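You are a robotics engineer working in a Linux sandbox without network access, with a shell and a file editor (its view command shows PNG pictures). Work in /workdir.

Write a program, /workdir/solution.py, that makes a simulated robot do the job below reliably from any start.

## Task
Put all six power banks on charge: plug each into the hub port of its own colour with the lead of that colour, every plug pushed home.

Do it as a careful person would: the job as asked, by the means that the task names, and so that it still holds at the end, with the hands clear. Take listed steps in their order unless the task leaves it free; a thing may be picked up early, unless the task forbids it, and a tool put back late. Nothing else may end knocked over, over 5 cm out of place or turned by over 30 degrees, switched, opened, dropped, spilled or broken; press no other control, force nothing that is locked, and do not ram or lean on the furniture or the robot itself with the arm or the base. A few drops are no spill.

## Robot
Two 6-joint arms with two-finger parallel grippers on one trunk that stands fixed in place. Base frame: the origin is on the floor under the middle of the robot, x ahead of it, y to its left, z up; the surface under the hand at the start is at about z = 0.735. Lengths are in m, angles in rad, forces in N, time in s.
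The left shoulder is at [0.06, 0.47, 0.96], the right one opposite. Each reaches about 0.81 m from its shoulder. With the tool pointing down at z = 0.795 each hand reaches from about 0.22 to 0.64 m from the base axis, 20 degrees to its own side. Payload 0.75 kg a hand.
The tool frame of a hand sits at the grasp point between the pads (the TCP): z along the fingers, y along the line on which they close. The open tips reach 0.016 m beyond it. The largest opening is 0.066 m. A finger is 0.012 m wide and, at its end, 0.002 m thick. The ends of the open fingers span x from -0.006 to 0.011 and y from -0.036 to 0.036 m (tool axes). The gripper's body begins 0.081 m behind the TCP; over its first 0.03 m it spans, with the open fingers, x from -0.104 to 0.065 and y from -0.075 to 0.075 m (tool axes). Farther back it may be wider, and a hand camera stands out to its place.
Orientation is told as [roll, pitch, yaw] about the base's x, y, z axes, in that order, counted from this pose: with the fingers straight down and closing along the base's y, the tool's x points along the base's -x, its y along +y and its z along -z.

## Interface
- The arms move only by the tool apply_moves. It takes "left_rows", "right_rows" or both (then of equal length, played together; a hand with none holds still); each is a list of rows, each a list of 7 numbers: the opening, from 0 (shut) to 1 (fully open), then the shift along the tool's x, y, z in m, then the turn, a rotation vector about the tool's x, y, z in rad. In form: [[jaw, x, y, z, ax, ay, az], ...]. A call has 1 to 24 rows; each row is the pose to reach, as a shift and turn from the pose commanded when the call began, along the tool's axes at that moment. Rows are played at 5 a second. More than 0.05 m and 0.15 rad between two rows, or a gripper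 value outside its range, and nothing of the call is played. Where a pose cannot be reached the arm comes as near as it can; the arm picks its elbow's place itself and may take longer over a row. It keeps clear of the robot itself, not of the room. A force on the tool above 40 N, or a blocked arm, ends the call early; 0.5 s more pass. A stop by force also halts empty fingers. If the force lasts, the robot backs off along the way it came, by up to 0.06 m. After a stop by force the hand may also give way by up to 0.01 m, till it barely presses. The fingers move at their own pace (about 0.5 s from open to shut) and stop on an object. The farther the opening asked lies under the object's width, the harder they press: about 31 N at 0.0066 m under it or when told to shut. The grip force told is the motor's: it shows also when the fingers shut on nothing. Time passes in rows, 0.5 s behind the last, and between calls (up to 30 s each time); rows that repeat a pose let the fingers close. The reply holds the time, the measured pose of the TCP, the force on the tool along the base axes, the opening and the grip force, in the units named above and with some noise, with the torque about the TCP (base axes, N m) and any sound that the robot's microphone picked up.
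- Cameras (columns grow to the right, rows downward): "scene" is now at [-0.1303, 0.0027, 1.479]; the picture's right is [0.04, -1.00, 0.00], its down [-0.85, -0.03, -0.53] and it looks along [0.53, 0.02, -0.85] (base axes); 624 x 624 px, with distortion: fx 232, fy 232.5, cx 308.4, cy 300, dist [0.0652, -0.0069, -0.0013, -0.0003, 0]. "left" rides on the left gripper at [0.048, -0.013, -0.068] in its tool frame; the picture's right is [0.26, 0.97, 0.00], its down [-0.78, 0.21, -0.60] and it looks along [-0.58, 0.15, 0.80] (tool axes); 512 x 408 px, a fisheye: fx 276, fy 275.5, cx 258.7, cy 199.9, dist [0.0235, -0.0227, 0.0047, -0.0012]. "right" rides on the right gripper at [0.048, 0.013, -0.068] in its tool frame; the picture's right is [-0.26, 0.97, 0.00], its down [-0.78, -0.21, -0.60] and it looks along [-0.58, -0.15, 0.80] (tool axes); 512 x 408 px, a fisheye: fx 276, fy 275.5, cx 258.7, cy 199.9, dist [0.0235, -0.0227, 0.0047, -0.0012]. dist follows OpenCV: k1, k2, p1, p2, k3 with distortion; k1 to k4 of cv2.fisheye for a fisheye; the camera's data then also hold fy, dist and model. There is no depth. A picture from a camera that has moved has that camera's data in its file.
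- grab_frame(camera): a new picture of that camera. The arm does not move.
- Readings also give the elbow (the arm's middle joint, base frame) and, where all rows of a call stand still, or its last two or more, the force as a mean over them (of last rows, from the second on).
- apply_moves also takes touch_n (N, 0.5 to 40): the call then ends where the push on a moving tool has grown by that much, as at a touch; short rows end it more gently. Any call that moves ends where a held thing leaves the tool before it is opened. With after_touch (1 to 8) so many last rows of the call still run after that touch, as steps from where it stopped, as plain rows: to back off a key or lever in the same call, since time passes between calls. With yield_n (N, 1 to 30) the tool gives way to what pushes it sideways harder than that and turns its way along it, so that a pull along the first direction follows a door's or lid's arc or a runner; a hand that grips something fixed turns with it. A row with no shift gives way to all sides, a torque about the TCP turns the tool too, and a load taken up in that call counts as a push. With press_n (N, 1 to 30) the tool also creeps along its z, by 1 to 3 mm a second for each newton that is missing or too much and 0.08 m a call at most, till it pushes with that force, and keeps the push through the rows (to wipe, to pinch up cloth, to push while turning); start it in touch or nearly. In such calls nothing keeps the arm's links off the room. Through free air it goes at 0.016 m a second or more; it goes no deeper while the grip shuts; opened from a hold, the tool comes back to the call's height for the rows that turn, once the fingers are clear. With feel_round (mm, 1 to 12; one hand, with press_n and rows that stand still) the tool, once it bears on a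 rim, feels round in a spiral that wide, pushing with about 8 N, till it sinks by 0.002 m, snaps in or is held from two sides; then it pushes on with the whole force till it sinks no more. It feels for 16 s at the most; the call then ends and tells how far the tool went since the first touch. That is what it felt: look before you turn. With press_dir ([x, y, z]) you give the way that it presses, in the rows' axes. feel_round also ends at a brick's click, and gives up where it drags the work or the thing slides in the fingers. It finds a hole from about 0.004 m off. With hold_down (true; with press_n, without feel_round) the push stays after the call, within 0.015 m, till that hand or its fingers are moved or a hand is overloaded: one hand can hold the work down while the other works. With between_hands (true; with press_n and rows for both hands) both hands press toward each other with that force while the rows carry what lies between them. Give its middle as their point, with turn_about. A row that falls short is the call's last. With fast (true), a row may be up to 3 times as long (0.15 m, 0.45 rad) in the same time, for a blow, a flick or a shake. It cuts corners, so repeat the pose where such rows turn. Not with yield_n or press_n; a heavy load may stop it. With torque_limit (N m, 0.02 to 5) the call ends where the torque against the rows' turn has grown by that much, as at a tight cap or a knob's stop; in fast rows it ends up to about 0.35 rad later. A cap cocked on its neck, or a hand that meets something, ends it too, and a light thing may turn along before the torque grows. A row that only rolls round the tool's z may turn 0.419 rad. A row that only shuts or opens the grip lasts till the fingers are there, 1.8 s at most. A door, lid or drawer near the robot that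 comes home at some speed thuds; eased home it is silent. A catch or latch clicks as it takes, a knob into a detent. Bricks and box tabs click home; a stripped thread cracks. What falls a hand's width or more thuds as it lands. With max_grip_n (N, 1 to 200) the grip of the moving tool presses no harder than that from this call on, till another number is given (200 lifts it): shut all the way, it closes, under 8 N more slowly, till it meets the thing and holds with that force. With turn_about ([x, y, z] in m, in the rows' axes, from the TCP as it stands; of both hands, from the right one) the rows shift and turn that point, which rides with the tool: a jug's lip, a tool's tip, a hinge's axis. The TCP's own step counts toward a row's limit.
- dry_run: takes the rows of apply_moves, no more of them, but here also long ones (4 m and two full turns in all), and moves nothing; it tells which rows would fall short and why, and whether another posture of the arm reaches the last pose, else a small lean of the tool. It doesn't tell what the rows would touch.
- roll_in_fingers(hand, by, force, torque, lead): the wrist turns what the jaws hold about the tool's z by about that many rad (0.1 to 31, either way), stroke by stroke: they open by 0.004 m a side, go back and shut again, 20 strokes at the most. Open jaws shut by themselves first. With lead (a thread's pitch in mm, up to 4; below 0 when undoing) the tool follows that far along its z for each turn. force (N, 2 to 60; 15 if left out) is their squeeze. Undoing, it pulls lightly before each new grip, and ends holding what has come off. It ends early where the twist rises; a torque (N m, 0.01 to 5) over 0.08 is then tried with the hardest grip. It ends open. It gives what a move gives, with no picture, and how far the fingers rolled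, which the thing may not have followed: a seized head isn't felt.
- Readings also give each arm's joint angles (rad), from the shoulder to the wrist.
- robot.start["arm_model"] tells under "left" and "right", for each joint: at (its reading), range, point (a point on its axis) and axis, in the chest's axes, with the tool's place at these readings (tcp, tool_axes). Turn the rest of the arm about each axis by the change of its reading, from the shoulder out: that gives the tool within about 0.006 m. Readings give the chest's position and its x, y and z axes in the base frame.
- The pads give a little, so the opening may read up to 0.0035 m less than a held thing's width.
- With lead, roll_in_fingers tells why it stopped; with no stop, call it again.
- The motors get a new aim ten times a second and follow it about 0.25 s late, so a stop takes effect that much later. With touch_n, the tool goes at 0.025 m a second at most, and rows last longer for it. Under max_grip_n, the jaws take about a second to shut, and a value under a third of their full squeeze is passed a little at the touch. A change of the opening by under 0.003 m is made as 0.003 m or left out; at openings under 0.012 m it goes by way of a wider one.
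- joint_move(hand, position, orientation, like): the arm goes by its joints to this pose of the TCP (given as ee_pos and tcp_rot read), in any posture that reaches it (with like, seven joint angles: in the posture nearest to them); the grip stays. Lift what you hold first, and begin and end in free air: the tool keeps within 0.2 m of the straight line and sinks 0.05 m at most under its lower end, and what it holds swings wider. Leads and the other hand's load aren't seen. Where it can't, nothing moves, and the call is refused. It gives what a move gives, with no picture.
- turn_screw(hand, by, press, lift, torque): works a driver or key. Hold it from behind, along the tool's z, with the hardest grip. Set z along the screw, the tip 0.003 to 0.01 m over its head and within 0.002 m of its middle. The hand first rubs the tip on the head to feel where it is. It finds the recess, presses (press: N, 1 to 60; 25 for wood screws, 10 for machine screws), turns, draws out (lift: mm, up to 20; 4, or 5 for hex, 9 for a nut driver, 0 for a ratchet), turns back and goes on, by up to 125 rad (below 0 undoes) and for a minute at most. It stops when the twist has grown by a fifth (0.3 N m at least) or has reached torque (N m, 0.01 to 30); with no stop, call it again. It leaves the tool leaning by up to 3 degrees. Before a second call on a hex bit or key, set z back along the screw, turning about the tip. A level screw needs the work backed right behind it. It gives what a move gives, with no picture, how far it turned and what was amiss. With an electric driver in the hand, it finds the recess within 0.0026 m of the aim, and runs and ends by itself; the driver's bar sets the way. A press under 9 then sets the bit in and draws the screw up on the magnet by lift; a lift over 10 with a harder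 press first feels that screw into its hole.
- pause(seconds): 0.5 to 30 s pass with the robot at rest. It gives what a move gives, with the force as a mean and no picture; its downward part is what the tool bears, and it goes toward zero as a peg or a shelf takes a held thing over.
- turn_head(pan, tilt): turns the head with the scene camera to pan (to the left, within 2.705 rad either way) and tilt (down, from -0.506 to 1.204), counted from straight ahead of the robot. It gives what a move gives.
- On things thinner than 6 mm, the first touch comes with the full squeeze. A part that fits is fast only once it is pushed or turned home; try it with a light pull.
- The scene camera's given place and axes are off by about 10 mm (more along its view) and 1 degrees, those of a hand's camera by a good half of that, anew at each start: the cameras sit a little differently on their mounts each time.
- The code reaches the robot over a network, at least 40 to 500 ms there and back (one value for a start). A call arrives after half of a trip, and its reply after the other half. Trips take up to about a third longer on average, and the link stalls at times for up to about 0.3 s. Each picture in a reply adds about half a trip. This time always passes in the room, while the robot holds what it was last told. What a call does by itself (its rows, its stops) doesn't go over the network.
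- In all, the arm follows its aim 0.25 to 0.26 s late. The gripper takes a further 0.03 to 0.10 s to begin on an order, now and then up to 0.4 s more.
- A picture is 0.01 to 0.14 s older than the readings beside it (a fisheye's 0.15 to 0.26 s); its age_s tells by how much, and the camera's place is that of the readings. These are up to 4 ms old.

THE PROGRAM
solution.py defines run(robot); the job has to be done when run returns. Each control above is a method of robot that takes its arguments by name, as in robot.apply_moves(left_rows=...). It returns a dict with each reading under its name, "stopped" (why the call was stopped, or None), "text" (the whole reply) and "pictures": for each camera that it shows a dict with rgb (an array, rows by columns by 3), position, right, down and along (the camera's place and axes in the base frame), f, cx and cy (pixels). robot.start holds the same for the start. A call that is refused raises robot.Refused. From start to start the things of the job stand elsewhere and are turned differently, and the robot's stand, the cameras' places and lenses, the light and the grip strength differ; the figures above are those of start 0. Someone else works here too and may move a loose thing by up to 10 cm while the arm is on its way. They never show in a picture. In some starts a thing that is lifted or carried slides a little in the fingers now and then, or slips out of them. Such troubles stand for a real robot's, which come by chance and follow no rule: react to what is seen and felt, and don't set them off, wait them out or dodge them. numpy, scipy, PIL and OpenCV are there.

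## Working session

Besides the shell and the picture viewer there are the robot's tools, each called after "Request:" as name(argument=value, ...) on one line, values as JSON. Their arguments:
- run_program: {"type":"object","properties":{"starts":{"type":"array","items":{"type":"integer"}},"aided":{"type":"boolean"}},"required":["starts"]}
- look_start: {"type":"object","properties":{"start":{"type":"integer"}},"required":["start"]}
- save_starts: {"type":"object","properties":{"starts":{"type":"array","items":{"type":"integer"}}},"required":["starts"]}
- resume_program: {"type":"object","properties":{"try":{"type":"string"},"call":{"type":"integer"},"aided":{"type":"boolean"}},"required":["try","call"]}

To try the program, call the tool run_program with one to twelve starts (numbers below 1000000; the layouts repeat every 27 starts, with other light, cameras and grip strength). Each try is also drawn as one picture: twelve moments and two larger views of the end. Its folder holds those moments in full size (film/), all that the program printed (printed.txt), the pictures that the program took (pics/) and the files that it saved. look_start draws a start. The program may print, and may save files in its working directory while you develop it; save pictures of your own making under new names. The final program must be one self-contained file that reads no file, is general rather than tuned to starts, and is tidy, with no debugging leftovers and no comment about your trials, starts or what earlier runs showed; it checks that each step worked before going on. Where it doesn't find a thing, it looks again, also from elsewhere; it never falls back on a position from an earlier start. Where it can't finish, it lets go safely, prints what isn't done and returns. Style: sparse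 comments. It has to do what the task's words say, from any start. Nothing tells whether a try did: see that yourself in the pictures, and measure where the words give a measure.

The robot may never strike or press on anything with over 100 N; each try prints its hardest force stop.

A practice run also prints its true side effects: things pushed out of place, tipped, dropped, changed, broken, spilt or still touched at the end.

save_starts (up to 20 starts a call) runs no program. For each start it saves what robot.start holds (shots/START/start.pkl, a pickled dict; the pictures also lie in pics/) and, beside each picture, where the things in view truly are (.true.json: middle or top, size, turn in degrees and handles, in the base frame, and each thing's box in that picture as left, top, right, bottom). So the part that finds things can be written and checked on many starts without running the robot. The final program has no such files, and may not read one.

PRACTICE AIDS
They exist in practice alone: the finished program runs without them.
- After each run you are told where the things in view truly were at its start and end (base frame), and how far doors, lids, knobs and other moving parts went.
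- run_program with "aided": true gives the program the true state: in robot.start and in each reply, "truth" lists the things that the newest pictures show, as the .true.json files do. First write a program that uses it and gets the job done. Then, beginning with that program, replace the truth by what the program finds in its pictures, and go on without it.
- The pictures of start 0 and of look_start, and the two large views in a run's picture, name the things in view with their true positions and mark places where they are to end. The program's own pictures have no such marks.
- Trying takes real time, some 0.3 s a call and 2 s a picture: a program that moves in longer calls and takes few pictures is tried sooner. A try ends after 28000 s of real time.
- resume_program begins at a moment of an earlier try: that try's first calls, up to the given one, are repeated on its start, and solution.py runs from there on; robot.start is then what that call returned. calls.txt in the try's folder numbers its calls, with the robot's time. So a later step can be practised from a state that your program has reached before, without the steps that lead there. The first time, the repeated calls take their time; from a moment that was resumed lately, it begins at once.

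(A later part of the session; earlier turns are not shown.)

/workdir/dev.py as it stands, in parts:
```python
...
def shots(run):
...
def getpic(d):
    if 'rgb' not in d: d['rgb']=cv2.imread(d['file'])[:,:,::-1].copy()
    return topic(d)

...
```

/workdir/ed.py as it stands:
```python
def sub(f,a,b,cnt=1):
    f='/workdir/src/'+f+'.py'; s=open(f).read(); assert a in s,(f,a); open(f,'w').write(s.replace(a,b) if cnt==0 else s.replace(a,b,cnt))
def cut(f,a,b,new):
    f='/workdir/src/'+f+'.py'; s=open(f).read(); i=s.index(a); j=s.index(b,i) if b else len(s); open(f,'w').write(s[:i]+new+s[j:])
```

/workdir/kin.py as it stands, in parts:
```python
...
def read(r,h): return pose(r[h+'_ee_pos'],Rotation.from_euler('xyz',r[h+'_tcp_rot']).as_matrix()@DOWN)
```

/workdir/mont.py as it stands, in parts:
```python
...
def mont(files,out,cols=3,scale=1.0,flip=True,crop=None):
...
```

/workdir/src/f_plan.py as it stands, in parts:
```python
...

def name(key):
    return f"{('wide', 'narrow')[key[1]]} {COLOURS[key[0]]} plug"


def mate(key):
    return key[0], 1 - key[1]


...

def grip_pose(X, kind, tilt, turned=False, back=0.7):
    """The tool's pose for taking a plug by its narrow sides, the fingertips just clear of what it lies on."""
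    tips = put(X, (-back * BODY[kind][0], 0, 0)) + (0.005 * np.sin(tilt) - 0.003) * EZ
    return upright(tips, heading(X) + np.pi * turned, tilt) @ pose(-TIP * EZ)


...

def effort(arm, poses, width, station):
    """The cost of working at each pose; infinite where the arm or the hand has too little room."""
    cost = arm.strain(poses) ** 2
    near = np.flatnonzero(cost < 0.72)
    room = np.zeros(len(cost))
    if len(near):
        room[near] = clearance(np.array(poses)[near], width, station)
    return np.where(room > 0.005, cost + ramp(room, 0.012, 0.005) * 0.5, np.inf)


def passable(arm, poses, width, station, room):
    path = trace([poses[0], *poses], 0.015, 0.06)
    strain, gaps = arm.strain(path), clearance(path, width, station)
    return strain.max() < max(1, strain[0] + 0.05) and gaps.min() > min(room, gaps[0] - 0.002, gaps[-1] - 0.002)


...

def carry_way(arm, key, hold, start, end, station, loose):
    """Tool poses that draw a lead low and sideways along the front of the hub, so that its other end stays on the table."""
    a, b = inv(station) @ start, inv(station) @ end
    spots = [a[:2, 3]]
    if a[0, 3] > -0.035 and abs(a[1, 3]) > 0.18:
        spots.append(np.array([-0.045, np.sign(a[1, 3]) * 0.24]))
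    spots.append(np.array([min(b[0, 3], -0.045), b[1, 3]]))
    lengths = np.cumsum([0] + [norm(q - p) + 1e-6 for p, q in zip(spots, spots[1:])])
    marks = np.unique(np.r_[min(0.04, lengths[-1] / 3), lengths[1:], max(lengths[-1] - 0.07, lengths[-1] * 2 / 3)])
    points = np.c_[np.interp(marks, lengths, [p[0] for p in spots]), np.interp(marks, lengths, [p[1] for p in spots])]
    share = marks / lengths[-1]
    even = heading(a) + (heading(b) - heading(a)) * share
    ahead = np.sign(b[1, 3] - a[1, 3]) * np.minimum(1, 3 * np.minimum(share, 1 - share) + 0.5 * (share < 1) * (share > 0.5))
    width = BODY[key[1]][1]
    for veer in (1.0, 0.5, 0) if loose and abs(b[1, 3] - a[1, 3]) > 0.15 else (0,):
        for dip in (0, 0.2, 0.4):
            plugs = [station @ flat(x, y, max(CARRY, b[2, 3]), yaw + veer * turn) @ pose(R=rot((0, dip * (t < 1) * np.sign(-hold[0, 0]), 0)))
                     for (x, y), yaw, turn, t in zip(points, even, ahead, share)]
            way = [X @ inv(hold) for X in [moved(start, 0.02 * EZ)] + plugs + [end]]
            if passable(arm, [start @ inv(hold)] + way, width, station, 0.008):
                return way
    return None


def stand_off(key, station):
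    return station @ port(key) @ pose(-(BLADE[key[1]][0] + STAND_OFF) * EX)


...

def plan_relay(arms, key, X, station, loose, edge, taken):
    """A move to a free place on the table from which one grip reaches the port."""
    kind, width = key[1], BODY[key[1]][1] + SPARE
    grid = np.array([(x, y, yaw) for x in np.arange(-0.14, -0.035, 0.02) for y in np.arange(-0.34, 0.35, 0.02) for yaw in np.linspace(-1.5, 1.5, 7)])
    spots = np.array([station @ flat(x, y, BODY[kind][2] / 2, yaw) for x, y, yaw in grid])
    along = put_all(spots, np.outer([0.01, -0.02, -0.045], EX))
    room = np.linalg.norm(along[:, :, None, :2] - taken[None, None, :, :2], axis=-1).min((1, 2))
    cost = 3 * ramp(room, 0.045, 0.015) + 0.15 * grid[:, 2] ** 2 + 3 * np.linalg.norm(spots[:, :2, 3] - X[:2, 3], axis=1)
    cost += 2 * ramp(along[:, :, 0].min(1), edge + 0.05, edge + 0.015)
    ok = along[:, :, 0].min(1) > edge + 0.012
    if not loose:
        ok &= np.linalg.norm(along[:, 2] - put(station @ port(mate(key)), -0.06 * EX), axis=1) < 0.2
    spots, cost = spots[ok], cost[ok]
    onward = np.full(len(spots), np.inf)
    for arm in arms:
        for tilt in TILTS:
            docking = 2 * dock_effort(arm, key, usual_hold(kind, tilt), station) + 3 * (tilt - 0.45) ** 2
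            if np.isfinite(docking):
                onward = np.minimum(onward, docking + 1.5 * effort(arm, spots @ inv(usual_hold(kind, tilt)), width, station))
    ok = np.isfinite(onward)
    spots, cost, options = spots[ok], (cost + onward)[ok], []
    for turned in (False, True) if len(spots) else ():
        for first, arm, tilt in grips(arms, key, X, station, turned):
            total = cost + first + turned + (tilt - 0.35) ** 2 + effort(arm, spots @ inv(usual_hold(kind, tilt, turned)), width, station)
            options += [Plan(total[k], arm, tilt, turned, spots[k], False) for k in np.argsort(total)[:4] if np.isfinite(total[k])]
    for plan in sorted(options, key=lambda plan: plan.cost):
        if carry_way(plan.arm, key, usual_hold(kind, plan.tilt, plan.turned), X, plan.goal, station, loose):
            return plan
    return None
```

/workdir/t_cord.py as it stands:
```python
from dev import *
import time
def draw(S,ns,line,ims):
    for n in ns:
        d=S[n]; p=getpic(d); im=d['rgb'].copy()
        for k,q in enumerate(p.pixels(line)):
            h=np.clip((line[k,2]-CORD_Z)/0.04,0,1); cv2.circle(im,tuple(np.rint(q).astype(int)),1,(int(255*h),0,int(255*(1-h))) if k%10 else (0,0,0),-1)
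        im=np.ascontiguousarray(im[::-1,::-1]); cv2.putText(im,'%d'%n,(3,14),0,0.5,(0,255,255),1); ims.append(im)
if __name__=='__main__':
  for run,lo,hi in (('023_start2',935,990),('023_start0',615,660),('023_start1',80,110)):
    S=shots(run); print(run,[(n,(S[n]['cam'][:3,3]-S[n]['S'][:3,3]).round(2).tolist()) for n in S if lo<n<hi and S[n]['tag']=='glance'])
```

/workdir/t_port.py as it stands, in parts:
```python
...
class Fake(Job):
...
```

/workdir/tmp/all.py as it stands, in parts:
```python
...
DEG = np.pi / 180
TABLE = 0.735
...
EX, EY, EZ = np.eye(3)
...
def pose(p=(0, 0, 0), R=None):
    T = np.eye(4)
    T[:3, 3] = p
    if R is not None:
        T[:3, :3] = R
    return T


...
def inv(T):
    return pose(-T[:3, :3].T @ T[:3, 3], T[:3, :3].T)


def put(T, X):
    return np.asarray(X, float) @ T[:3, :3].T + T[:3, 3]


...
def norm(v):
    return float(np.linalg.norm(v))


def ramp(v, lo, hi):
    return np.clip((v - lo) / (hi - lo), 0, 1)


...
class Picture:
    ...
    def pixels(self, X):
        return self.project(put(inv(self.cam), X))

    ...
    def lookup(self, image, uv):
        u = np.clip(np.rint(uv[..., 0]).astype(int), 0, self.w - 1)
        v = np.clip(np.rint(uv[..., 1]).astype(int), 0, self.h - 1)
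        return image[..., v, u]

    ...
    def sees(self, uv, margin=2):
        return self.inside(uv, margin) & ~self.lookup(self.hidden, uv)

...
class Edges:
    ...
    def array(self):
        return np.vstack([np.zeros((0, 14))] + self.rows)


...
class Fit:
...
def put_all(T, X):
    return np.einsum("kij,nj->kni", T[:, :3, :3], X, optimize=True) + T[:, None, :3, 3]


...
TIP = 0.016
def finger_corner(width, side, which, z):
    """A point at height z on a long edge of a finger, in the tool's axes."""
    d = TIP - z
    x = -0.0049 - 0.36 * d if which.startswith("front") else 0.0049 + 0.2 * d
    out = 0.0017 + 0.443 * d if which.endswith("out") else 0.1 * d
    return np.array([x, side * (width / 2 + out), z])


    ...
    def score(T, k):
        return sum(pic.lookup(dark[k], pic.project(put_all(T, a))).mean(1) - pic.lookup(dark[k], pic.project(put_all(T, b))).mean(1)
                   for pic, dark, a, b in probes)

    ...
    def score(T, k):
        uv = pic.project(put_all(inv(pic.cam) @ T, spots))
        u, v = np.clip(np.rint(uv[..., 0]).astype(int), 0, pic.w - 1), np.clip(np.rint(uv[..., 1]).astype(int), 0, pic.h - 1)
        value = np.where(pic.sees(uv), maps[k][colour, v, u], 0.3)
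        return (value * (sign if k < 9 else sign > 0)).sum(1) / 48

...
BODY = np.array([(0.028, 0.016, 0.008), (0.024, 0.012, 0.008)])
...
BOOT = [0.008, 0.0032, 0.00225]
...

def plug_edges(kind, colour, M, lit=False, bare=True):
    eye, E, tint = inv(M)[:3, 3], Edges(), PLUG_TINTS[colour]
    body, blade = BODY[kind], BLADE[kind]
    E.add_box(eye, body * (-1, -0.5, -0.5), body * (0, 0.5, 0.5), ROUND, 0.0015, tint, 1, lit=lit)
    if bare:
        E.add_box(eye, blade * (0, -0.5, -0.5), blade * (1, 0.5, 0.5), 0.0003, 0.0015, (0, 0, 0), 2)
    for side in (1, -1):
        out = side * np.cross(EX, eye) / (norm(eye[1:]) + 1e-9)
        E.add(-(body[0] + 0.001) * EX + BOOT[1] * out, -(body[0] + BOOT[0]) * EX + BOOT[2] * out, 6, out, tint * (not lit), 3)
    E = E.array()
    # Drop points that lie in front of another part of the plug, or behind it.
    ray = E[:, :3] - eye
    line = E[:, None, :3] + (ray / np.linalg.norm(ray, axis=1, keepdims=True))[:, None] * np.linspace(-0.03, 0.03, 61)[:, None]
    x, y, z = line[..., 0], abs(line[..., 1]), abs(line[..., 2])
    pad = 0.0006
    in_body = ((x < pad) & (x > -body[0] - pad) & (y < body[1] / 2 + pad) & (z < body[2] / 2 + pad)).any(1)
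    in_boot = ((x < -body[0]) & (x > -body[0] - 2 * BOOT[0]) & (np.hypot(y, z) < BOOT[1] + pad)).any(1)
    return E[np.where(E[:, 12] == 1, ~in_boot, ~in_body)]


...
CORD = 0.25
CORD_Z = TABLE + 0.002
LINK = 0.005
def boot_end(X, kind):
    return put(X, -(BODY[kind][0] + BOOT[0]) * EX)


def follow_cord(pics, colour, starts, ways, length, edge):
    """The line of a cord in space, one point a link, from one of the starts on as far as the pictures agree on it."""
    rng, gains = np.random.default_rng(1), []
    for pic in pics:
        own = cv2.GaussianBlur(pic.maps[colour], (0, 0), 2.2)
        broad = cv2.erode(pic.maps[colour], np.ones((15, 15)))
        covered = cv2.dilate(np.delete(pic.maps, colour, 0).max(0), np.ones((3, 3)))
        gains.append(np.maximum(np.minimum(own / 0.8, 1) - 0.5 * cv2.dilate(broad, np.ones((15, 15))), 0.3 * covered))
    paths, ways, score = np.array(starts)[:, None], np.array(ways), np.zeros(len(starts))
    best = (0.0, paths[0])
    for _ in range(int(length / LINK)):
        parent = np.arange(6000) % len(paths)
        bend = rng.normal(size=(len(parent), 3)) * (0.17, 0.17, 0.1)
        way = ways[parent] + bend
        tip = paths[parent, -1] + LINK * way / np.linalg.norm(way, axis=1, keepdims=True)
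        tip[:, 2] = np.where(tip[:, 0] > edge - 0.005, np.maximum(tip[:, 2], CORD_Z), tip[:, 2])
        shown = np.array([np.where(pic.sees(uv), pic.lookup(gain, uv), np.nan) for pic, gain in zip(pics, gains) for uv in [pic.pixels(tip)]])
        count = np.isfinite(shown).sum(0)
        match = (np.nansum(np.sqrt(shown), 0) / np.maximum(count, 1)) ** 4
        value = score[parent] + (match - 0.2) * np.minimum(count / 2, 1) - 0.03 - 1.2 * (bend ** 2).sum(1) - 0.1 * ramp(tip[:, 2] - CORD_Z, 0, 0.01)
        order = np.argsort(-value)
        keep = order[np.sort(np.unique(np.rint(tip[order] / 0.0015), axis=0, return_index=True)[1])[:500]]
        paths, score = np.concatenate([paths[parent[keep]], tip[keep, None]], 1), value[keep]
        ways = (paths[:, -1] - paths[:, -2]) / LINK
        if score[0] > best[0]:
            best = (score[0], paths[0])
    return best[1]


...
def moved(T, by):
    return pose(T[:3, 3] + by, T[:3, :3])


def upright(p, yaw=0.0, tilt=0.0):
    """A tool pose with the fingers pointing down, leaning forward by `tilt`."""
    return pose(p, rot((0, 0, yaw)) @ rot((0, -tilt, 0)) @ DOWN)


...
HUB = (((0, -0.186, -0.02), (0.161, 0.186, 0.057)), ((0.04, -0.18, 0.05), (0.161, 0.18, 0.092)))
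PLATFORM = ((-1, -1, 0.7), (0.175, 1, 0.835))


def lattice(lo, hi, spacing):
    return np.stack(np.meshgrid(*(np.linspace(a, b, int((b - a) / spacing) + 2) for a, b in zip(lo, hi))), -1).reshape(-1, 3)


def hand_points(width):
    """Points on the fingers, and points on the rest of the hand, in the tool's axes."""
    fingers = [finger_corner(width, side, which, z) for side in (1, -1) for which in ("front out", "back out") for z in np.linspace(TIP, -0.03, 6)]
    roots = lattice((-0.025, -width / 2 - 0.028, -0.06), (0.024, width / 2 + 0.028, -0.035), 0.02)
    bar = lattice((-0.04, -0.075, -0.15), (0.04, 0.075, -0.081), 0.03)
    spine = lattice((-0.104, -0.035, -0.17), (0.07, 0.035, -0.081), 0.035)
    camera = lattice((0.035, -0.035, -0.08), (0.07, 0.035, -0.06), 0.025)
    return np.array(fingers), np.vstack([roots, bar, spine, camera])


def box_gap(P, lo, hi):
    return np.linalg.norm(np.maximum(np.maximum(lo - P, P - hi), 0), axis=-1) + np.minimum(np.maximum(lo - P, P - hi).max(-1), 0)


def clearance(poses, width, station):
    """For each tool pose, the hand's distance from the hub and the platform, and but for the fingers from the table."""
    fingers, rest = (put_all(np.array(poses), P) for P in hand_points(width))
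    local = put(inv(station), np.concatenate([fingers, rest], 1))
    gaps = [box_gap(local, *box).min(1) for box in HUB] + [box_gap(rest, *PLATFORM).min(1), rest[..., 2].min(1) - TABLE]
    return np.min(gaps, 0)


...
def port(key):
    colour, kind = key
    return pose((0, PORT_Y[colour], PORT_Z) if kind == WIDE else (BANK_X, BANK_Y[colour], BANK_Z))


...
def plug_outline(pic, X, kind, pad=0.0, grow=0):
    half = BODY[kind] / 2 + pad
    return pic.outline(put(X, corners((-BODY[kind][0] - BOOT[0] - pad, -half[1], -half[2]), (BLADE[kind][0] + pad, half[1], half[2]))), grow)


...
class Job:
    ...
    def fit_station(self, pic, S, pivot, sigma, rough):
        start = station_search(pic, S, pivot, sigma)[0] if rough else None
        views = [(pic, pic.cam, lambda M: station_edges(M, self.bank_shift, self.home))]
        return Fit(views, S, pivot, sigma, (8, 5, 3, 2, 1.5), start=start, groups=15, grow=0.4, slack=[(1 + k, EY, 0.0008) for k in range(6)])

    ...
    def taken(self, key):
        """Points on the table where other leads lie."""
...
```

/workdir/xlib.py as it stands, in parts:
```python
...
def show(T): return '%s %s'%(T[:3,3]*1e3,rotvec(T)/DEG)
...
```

View /workdir/tmp/a.png

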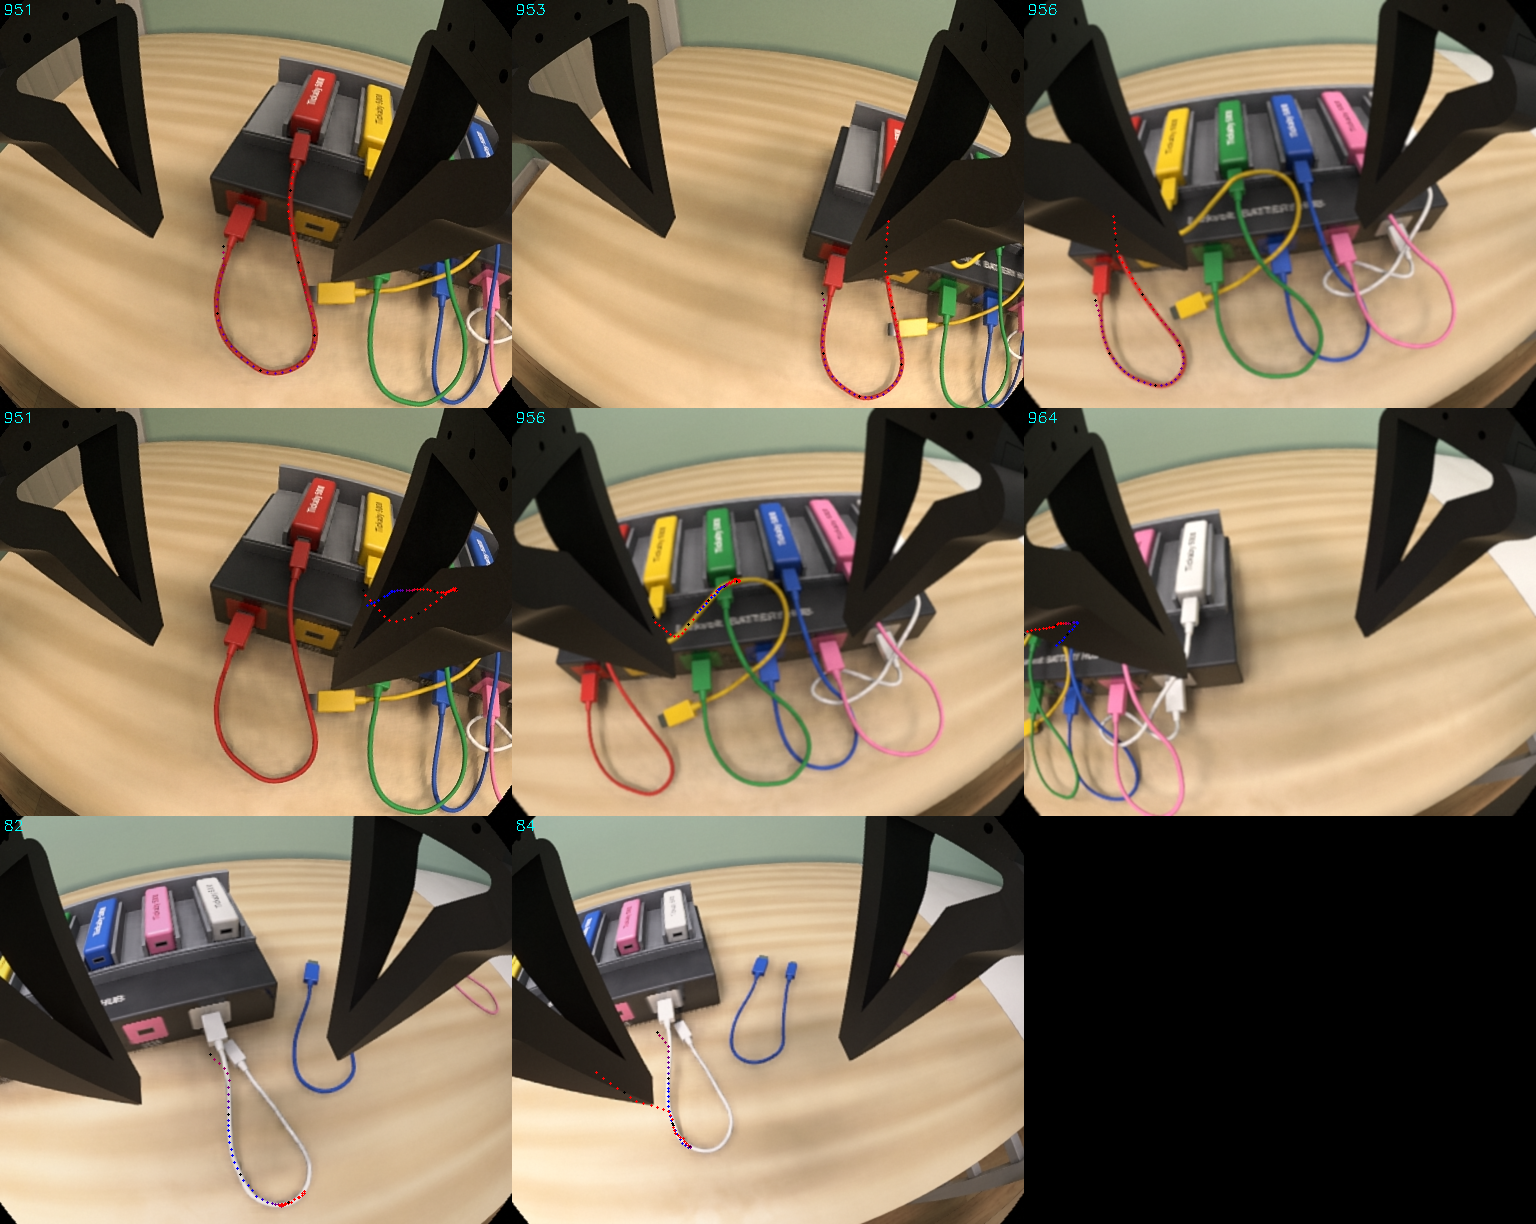

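```bash
cd /workdir; python3 - <<'E'
from ed import *
cut('c_ucord','        way = ways[parent] + bend','        order = np.argsort','''        way = ways[parent] + bend
        way /= np.linalg.norm(way, axis=1, keepdims=True)
        tip = paths[parent, -1] + LINK * way
        tip[:, 2] = np.where(tip[:, 0] > edge - 0.005, np.maximum(tip[:, 2], CORD_Z), tip[:, 2])
        shown = np.array([np.where(pic.sees(uv), pic.lookup(gain, uv), np.nan) for pic, gain in zip(pics, gains) for uv in [pic.pixels(tip)]])
        count = np.isfinite(shown).sum(0)
        match = (np.nansum(np.sqrt(shown), 0) / np.maximum(count, 1)) ** 4 * (1 - way[:, 2] ** 2)
        lifted = 0.1 * ramp(tip[:, 2] - CORD_Z, 0, 0.01) + ramp(tip[:, 2] - TABLE, 0.09, 0.2)
        value = score[parent] + (match - 0.2) * np.minimum(count / 2, 1) ** 2 - 0.03 - 1.2 * (bend ** 2).sum(1) - lifted
''')
E
cat > t_cord2.py <<'E'
from t_cord import *
from t_port import Fake
job=Fake(); ims=[]
for run,ns,key in (('023_start2',(951,956,964),(1,1)),('023_start1',(82,84),(5,0)),('023_start2',(956,964),(4,0))):
    S=shots(run); pics=[getpic(S[n]) for n in ns]; X=S[ns[0]]['S']@port(key); t=time.time()
    for n,p in zip(ns,pics):
        St=S[n]['S']; job.home=S[n]['home']; h=p.hidden.copy()
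        for k in job.home: p.hidden|=plug_outline(p,St@port(k),k[1],0.002)
        f=job.fit_station(p,St,pose(p.cam[:3,3]),np.repeat((0.006,0.03),3),True); p.hidden=h
        print(n,f.count,f.share,show(inv(St)@f.pose))
        if f.share>0.6: p.cam=S[n]['cam']=St@inv(f.pose)@p.cam
    line=follow_cord(pics,key[0],[boot_end(X,key[1])],[-X[:3,0]],0.26,0.2)
    print(run,len(line),'%.1fs'%(time.time()-t),((line[::4,2]-TABLE)*1e3).round(),put(inv(S[ns[0]]['S']),line[-1]))
    draw(S,ns,line,ims)
mont(ims,'tmp/a.png',4,0.75,flip=False)
E
python3 t_cord2.py
```

```text
951 119 0.9083969465648855 [ 0.522 -3.576  2.297] [ 0.805  0.056 -0.441]
956 160 0.9195402298850575 [ 0.546 -1.802  0.157] [-0.914  0.204 -0.206]
964 65 0.9027777777777778 [ 6.453 -2.253 -3.481] [-1.087 -0.48  -0.473]
023_start2 1 1.2s [74.] [0.018 0.07  0.074]
82 156 0.9873417721518988 [ 4.396 -8.034 -2.443] [ 0.587 -0.098 -0.58 ]
84 96 0.9504950495049505 [  5.9   -10.13   -2.357] [ 0.326 -0.102 -0.585]
023_start1 53 0.8s [28. 25. 22. 19. 14.  9.  3.  2.  2.  2.  3.  2.  2.  2.] [-0.05  -0.145  0.002]
956 160 0.9195402298850575 [ 0.546 -1.802  0.157] [-0.914  0.204 -0.206]
964 65 0.9027777777777778 [ 6.453 -2.253 -3.481] [-1.087 -0.48  -0.473]
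023_start2 47 0.8s [28. 29. 29. 31. 37. 42. 47. 52. 53. 58. 61. 64.] [-0.013 -0.105  0.064]
```

View /workdir/tmp/a.png

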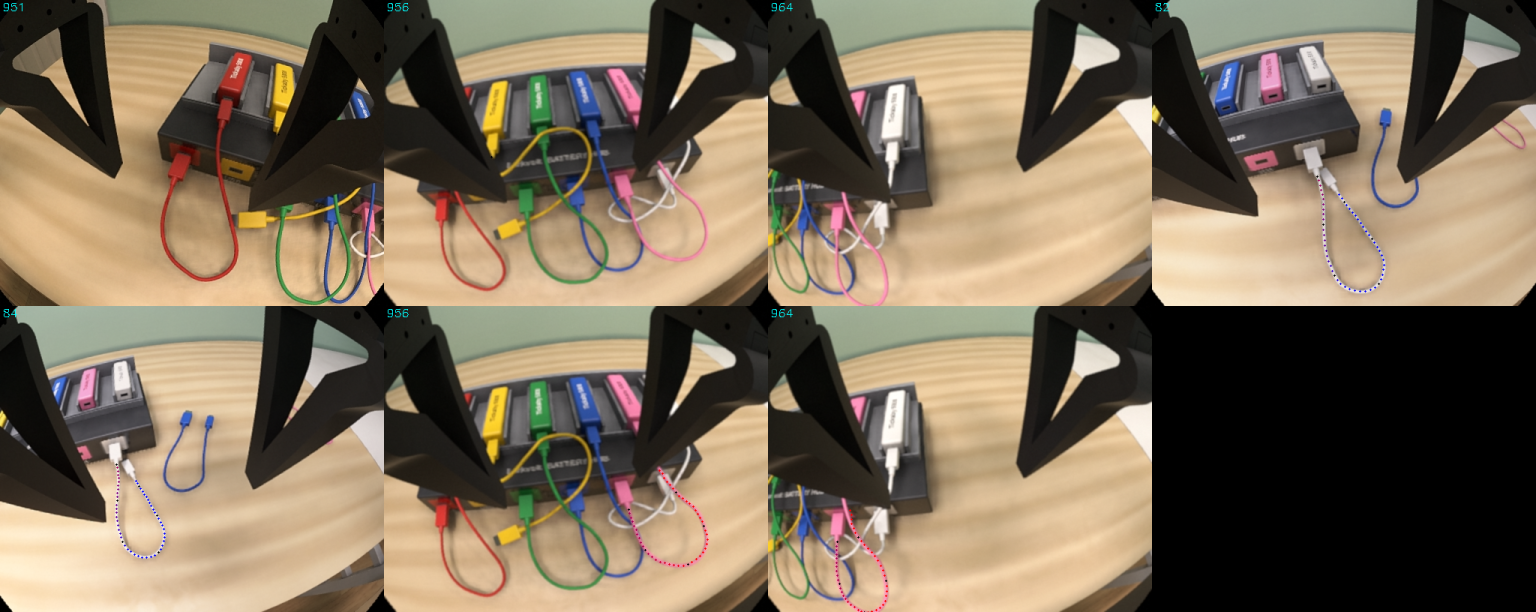

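```bash
cd /workdir; cp -r src tmp/src_023; python3 - <<'E'
from ed import *
import re
# ---------------- room
cut('e_room','def hand_points','def box_gap','''def hand_points(width):
    """Points on the fingers, and points on the rest of the hand, in the tool's axes."""
    fingers = [finger_corner(width, side, which, z) for side in (1, -1) for which in ("front", "back", "front out", "back out")
               for z in np.linspace(TIP, -0.03, 6)]
    roots = lattice((-0.025, -width / 2 - 0.028, -0.06), (0.024, width / 2 + 0.028, -0.035), 0.02)
    bar = lattice((-0.04, -0.075, -0.15), (0.04, 0.075, -0.081), 0.03)
    spine = lattice((-0.104, -0.035, -0.17), (0.07, 0.035, -0.081), 0.035)
    camera = lattice((0.035, -0.035, -0.08), (0.07, 0.035, -0.06), 0.025)
    return np.array(fingers), np.vstack([roots, bar, spine, camera])


''')
cut('e_room','def clearance','','''def plug_box(key):
    """The room that a plug in its port takes, down to what lies under it."""
    (x, y, z), (length, width, height) = port(key)[:3, 3], BODY[key[1]]
    return (x - length - BOOT[0] - 0.008, y - width / 2, z - 0.04), (x, y + width / 2, z + height / 2)


def clearance(poses, width, room):
    """For each tool pose, the hand's distance from the hub, its plugs and the platform, and but for the fingers from the table."""
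    fingers, rest = (put_all(np.array(poses), P) for P in hand_points(width))
    local = put(inv(room.station), np.concatenate([fingers, rest], 1))
    gaps = [box_gap(local, *box).min(1) for box in HUB + tuple(map(plug_box, room.plugs))]
    return np.min(gaps + [box_gap(rest, *PLATFORM).min(1), rest[..., 2].min(1) - TABLE], 0)
''')
sub('e_room','''PLATFORM = ((-1, -1, 0.7), (0.175, 1, 0.835))
''','''PLATFORM = ((-1, -1, 0.7), (0.175, 1, 0.835))
Room = namedtuple("Room", "station plugs edge")
''')
s=open('src/f_plan.py').read()
i=s.index('def name(key)'); j=s.index('def grip_pose')
names=s[i:j]; s=s[:i]+s[j:]
s=s.replace('def passable(arm, poses, width, station, room):','def passable(arm, poses, width, station, margin):').replace('min(room, gaps[0]','min(margin, gaps[0]')
s=s.replace('''    room = np.zeros(len(cost))
    if len(near):
        room[near] = clearance(np.array(poses)[near], width, station)
    return np.where(room > 0.005, cost + ramp(room, 0.012, 0.005) * 0.5, np.inf)''','''    gaps = np.zeros(len(cost))
    if len(near):
        gaps[near] = clearance(np.array(poses)[near], width, station)
    return np.where(gaps > 0.005, cost + ramp(gaps, 0.012, 0.005) * 0.5, np.inf)''')
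s=s.replace('''    room = np.linalg.norm(along[:, :, None, :2] - taken[None, None, :, :2], axis=-1).min((1, 2))
    cost = 3 * ramp(room, 0.045''','''    free = np.linalg.norm(along[:, :, None, :2] - taken[None, None, :, :2], axis=-1).min((1, 2))
    cost = 3 * ramp(free, 0.045''')
s=s.replace('def plan_relay(arms, key, X, station, loose, edge, taken)','def plan_relay(arms, key, X, station, taken)').replace('edge + ','room.edge + ')
s=s.replace('station, loose)','station)').replace('if not loose:','if mate(key) in room.plugs:').replace('if loose and abs','if mate(key) not in room.plugs and abs')
s=re.sub(r'(?<![\w.])station @','room.station @',s); s=s.replace('inv(station)','inv(room.station)')
s=s.replace('''def stand_off(key, station):
    return room.station @''','''def stand_off(key, STATION):
    return STATION @''').replace('stand_off(key, station)','stand_off(key, room.station)')
s=re.sub(r'(?<![\w.])station(?=[,)])','room',s).replace('STATION','station')
s+='''

def plan_tug(arms, key, line, room, taken, crowd):
    """Where to take a cord, and where to draw it so that the plug at the line's start comes to lie in the open.

    crowd: a cost for each point of the line.  Gives the arm, the point's number and the tool's poses.
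    """
    options, boxes = [], [HUB[0]] + [plug_box(other) for other in room.plugs]
    pulls = np.array([(d * np.cos(a), d * np.sin(a), 0) for d in (0.04, 0.07, 0.1) for a in np.arange(24) * 15 * DEG])
    for i in range(3, min(len(line) - 2, 30)):
        along, rod = line[i - 2] - line[i + 2], line[i] - line[0]
        if abs(along[2]) > 0.6 * norm(along) or line[i, 2] < TABLE:
            continue
        ends = line[i] + pulls
        trail = (line[0] - ends) * (1, 1, 0)
        trail /= np.linalg.norm(trail, axis=1, keepdims=True) + 1e-9
        plug = (ends + (norm(rod) + 0.015) * trail) * (1, 1, 0) + CORD_Z * EZ
        gaps = np.min([box_gap(put(inv(room.station), plug), *box) for box in boxes], 0)
        free = np.linalg.norm(plug[:, None, :2] - taken[None, :, :2], axis=-1).min(1)
        cost = 3 * ramp(gaps, 0.06, 0) + ramp(free, 0.04, 0.01) + 3 * ramp(plug[:, 0], room.edge + 0.05, room.edge)
        cost += 0.5 * (1 - trail @ room.station[:3, 0]) + 6 * i * LINK + crowd[i]
        ok = pulls @ rod > 0.2 * np.linalg.norm(pulls, axis=1) * norm(rod)
        if mate(key) in room.plugs:
            ok &= np.linalg.norm(ends - boot_end(room.station @ port(mate(key)), 1 - key[1]), axis=1) < CORD - i * LINK - 0.025
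        tips = np.r_[line[i, :2], max(line[i, 2] - 0.01, TABLE - 0.002)]
        for k in np.flatnonzero(ok)[np.argsort(cost[ok])[:4]]:
            for arm in arms:
                for turn, tilt in ((turn, tilt) for turn in (0, np.pi) for tilt in (0.3, 0, 0.55)):
                    G = upright(tips, np.arctan2(along[1], along[0]) + turn, tilt) @ pose(-TIP * EZ)
                    way = [G, moved(G, 0.006 * EZ), moved(G, 0.7 * pulls[k] + 0.006 * EZ), moved(G, pulls[k] + (CORD_Z + 0.012 - tips[2]) * EZ)]
                    strain = arm.strain(way).max()
                    if strain < 0.85:
                        options.append((cost[k] + strain ** 2, arm, i, way))
    for _, arm, i, way in sorted(options, key=lambda option: option[0]):
        if clearance(way[:1], 0.02, room)[0] > 0.005 and passable(arm, way, 0.004, room, 0.005):
            return arm, i, way
    return None
'''
open('src/f_plan.py','w').write(s)
sub('c_tplug','def plug_edges(',names+'def plug_edges(')
E
grep -n "station" src/f_plan.py | cut -c1-170
```

```text
64:    a, b = inv(room.station) @ start, inv(room.station) @ end
78:            plugs = [room.station @ flat(x, y, max(CARRY, b[2, 3]), yaw + veer * turn) @ pose(R=rot((0, dip * (t < 1) * np.sign(-hold[0, 0]), 0)))
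86:def stand_off(key, station):
87:    return station @ port(key) @ pose(-(BLADE[key[1]][0] + STAND_OFF) * EX)
91:    poses = [stand_off(key, room.station) @ inv(hold), room.station @ port(key) @ inv(hold)]
106:    goal = stand_off(key, room.station)
117:    spots = np.array([room.station @ flat(x, y, BODY[kind][2] / 2, yaw) for x, y, yaw in grid])
124:        ok &= np.linalg.norm(along[:, 2] - put(room.station @ port(mate(key)), -0.06 * EX), axis=1) < 0.2
159:        gaps = np.min([box_gap(put(inv(room.station), plug), *box) for box in boxes], 0)
162:        cost += 0.5 * (1 - trail @ room.station[:3, 0]) + 6 * i * LINK + crowd[i]
165:            ok &= np.linalg.norm(ends - boot_end(room.station @ port(mate(key)), 1 - key[1]), axis=1) < CORD - i * LINK - 0.025
```

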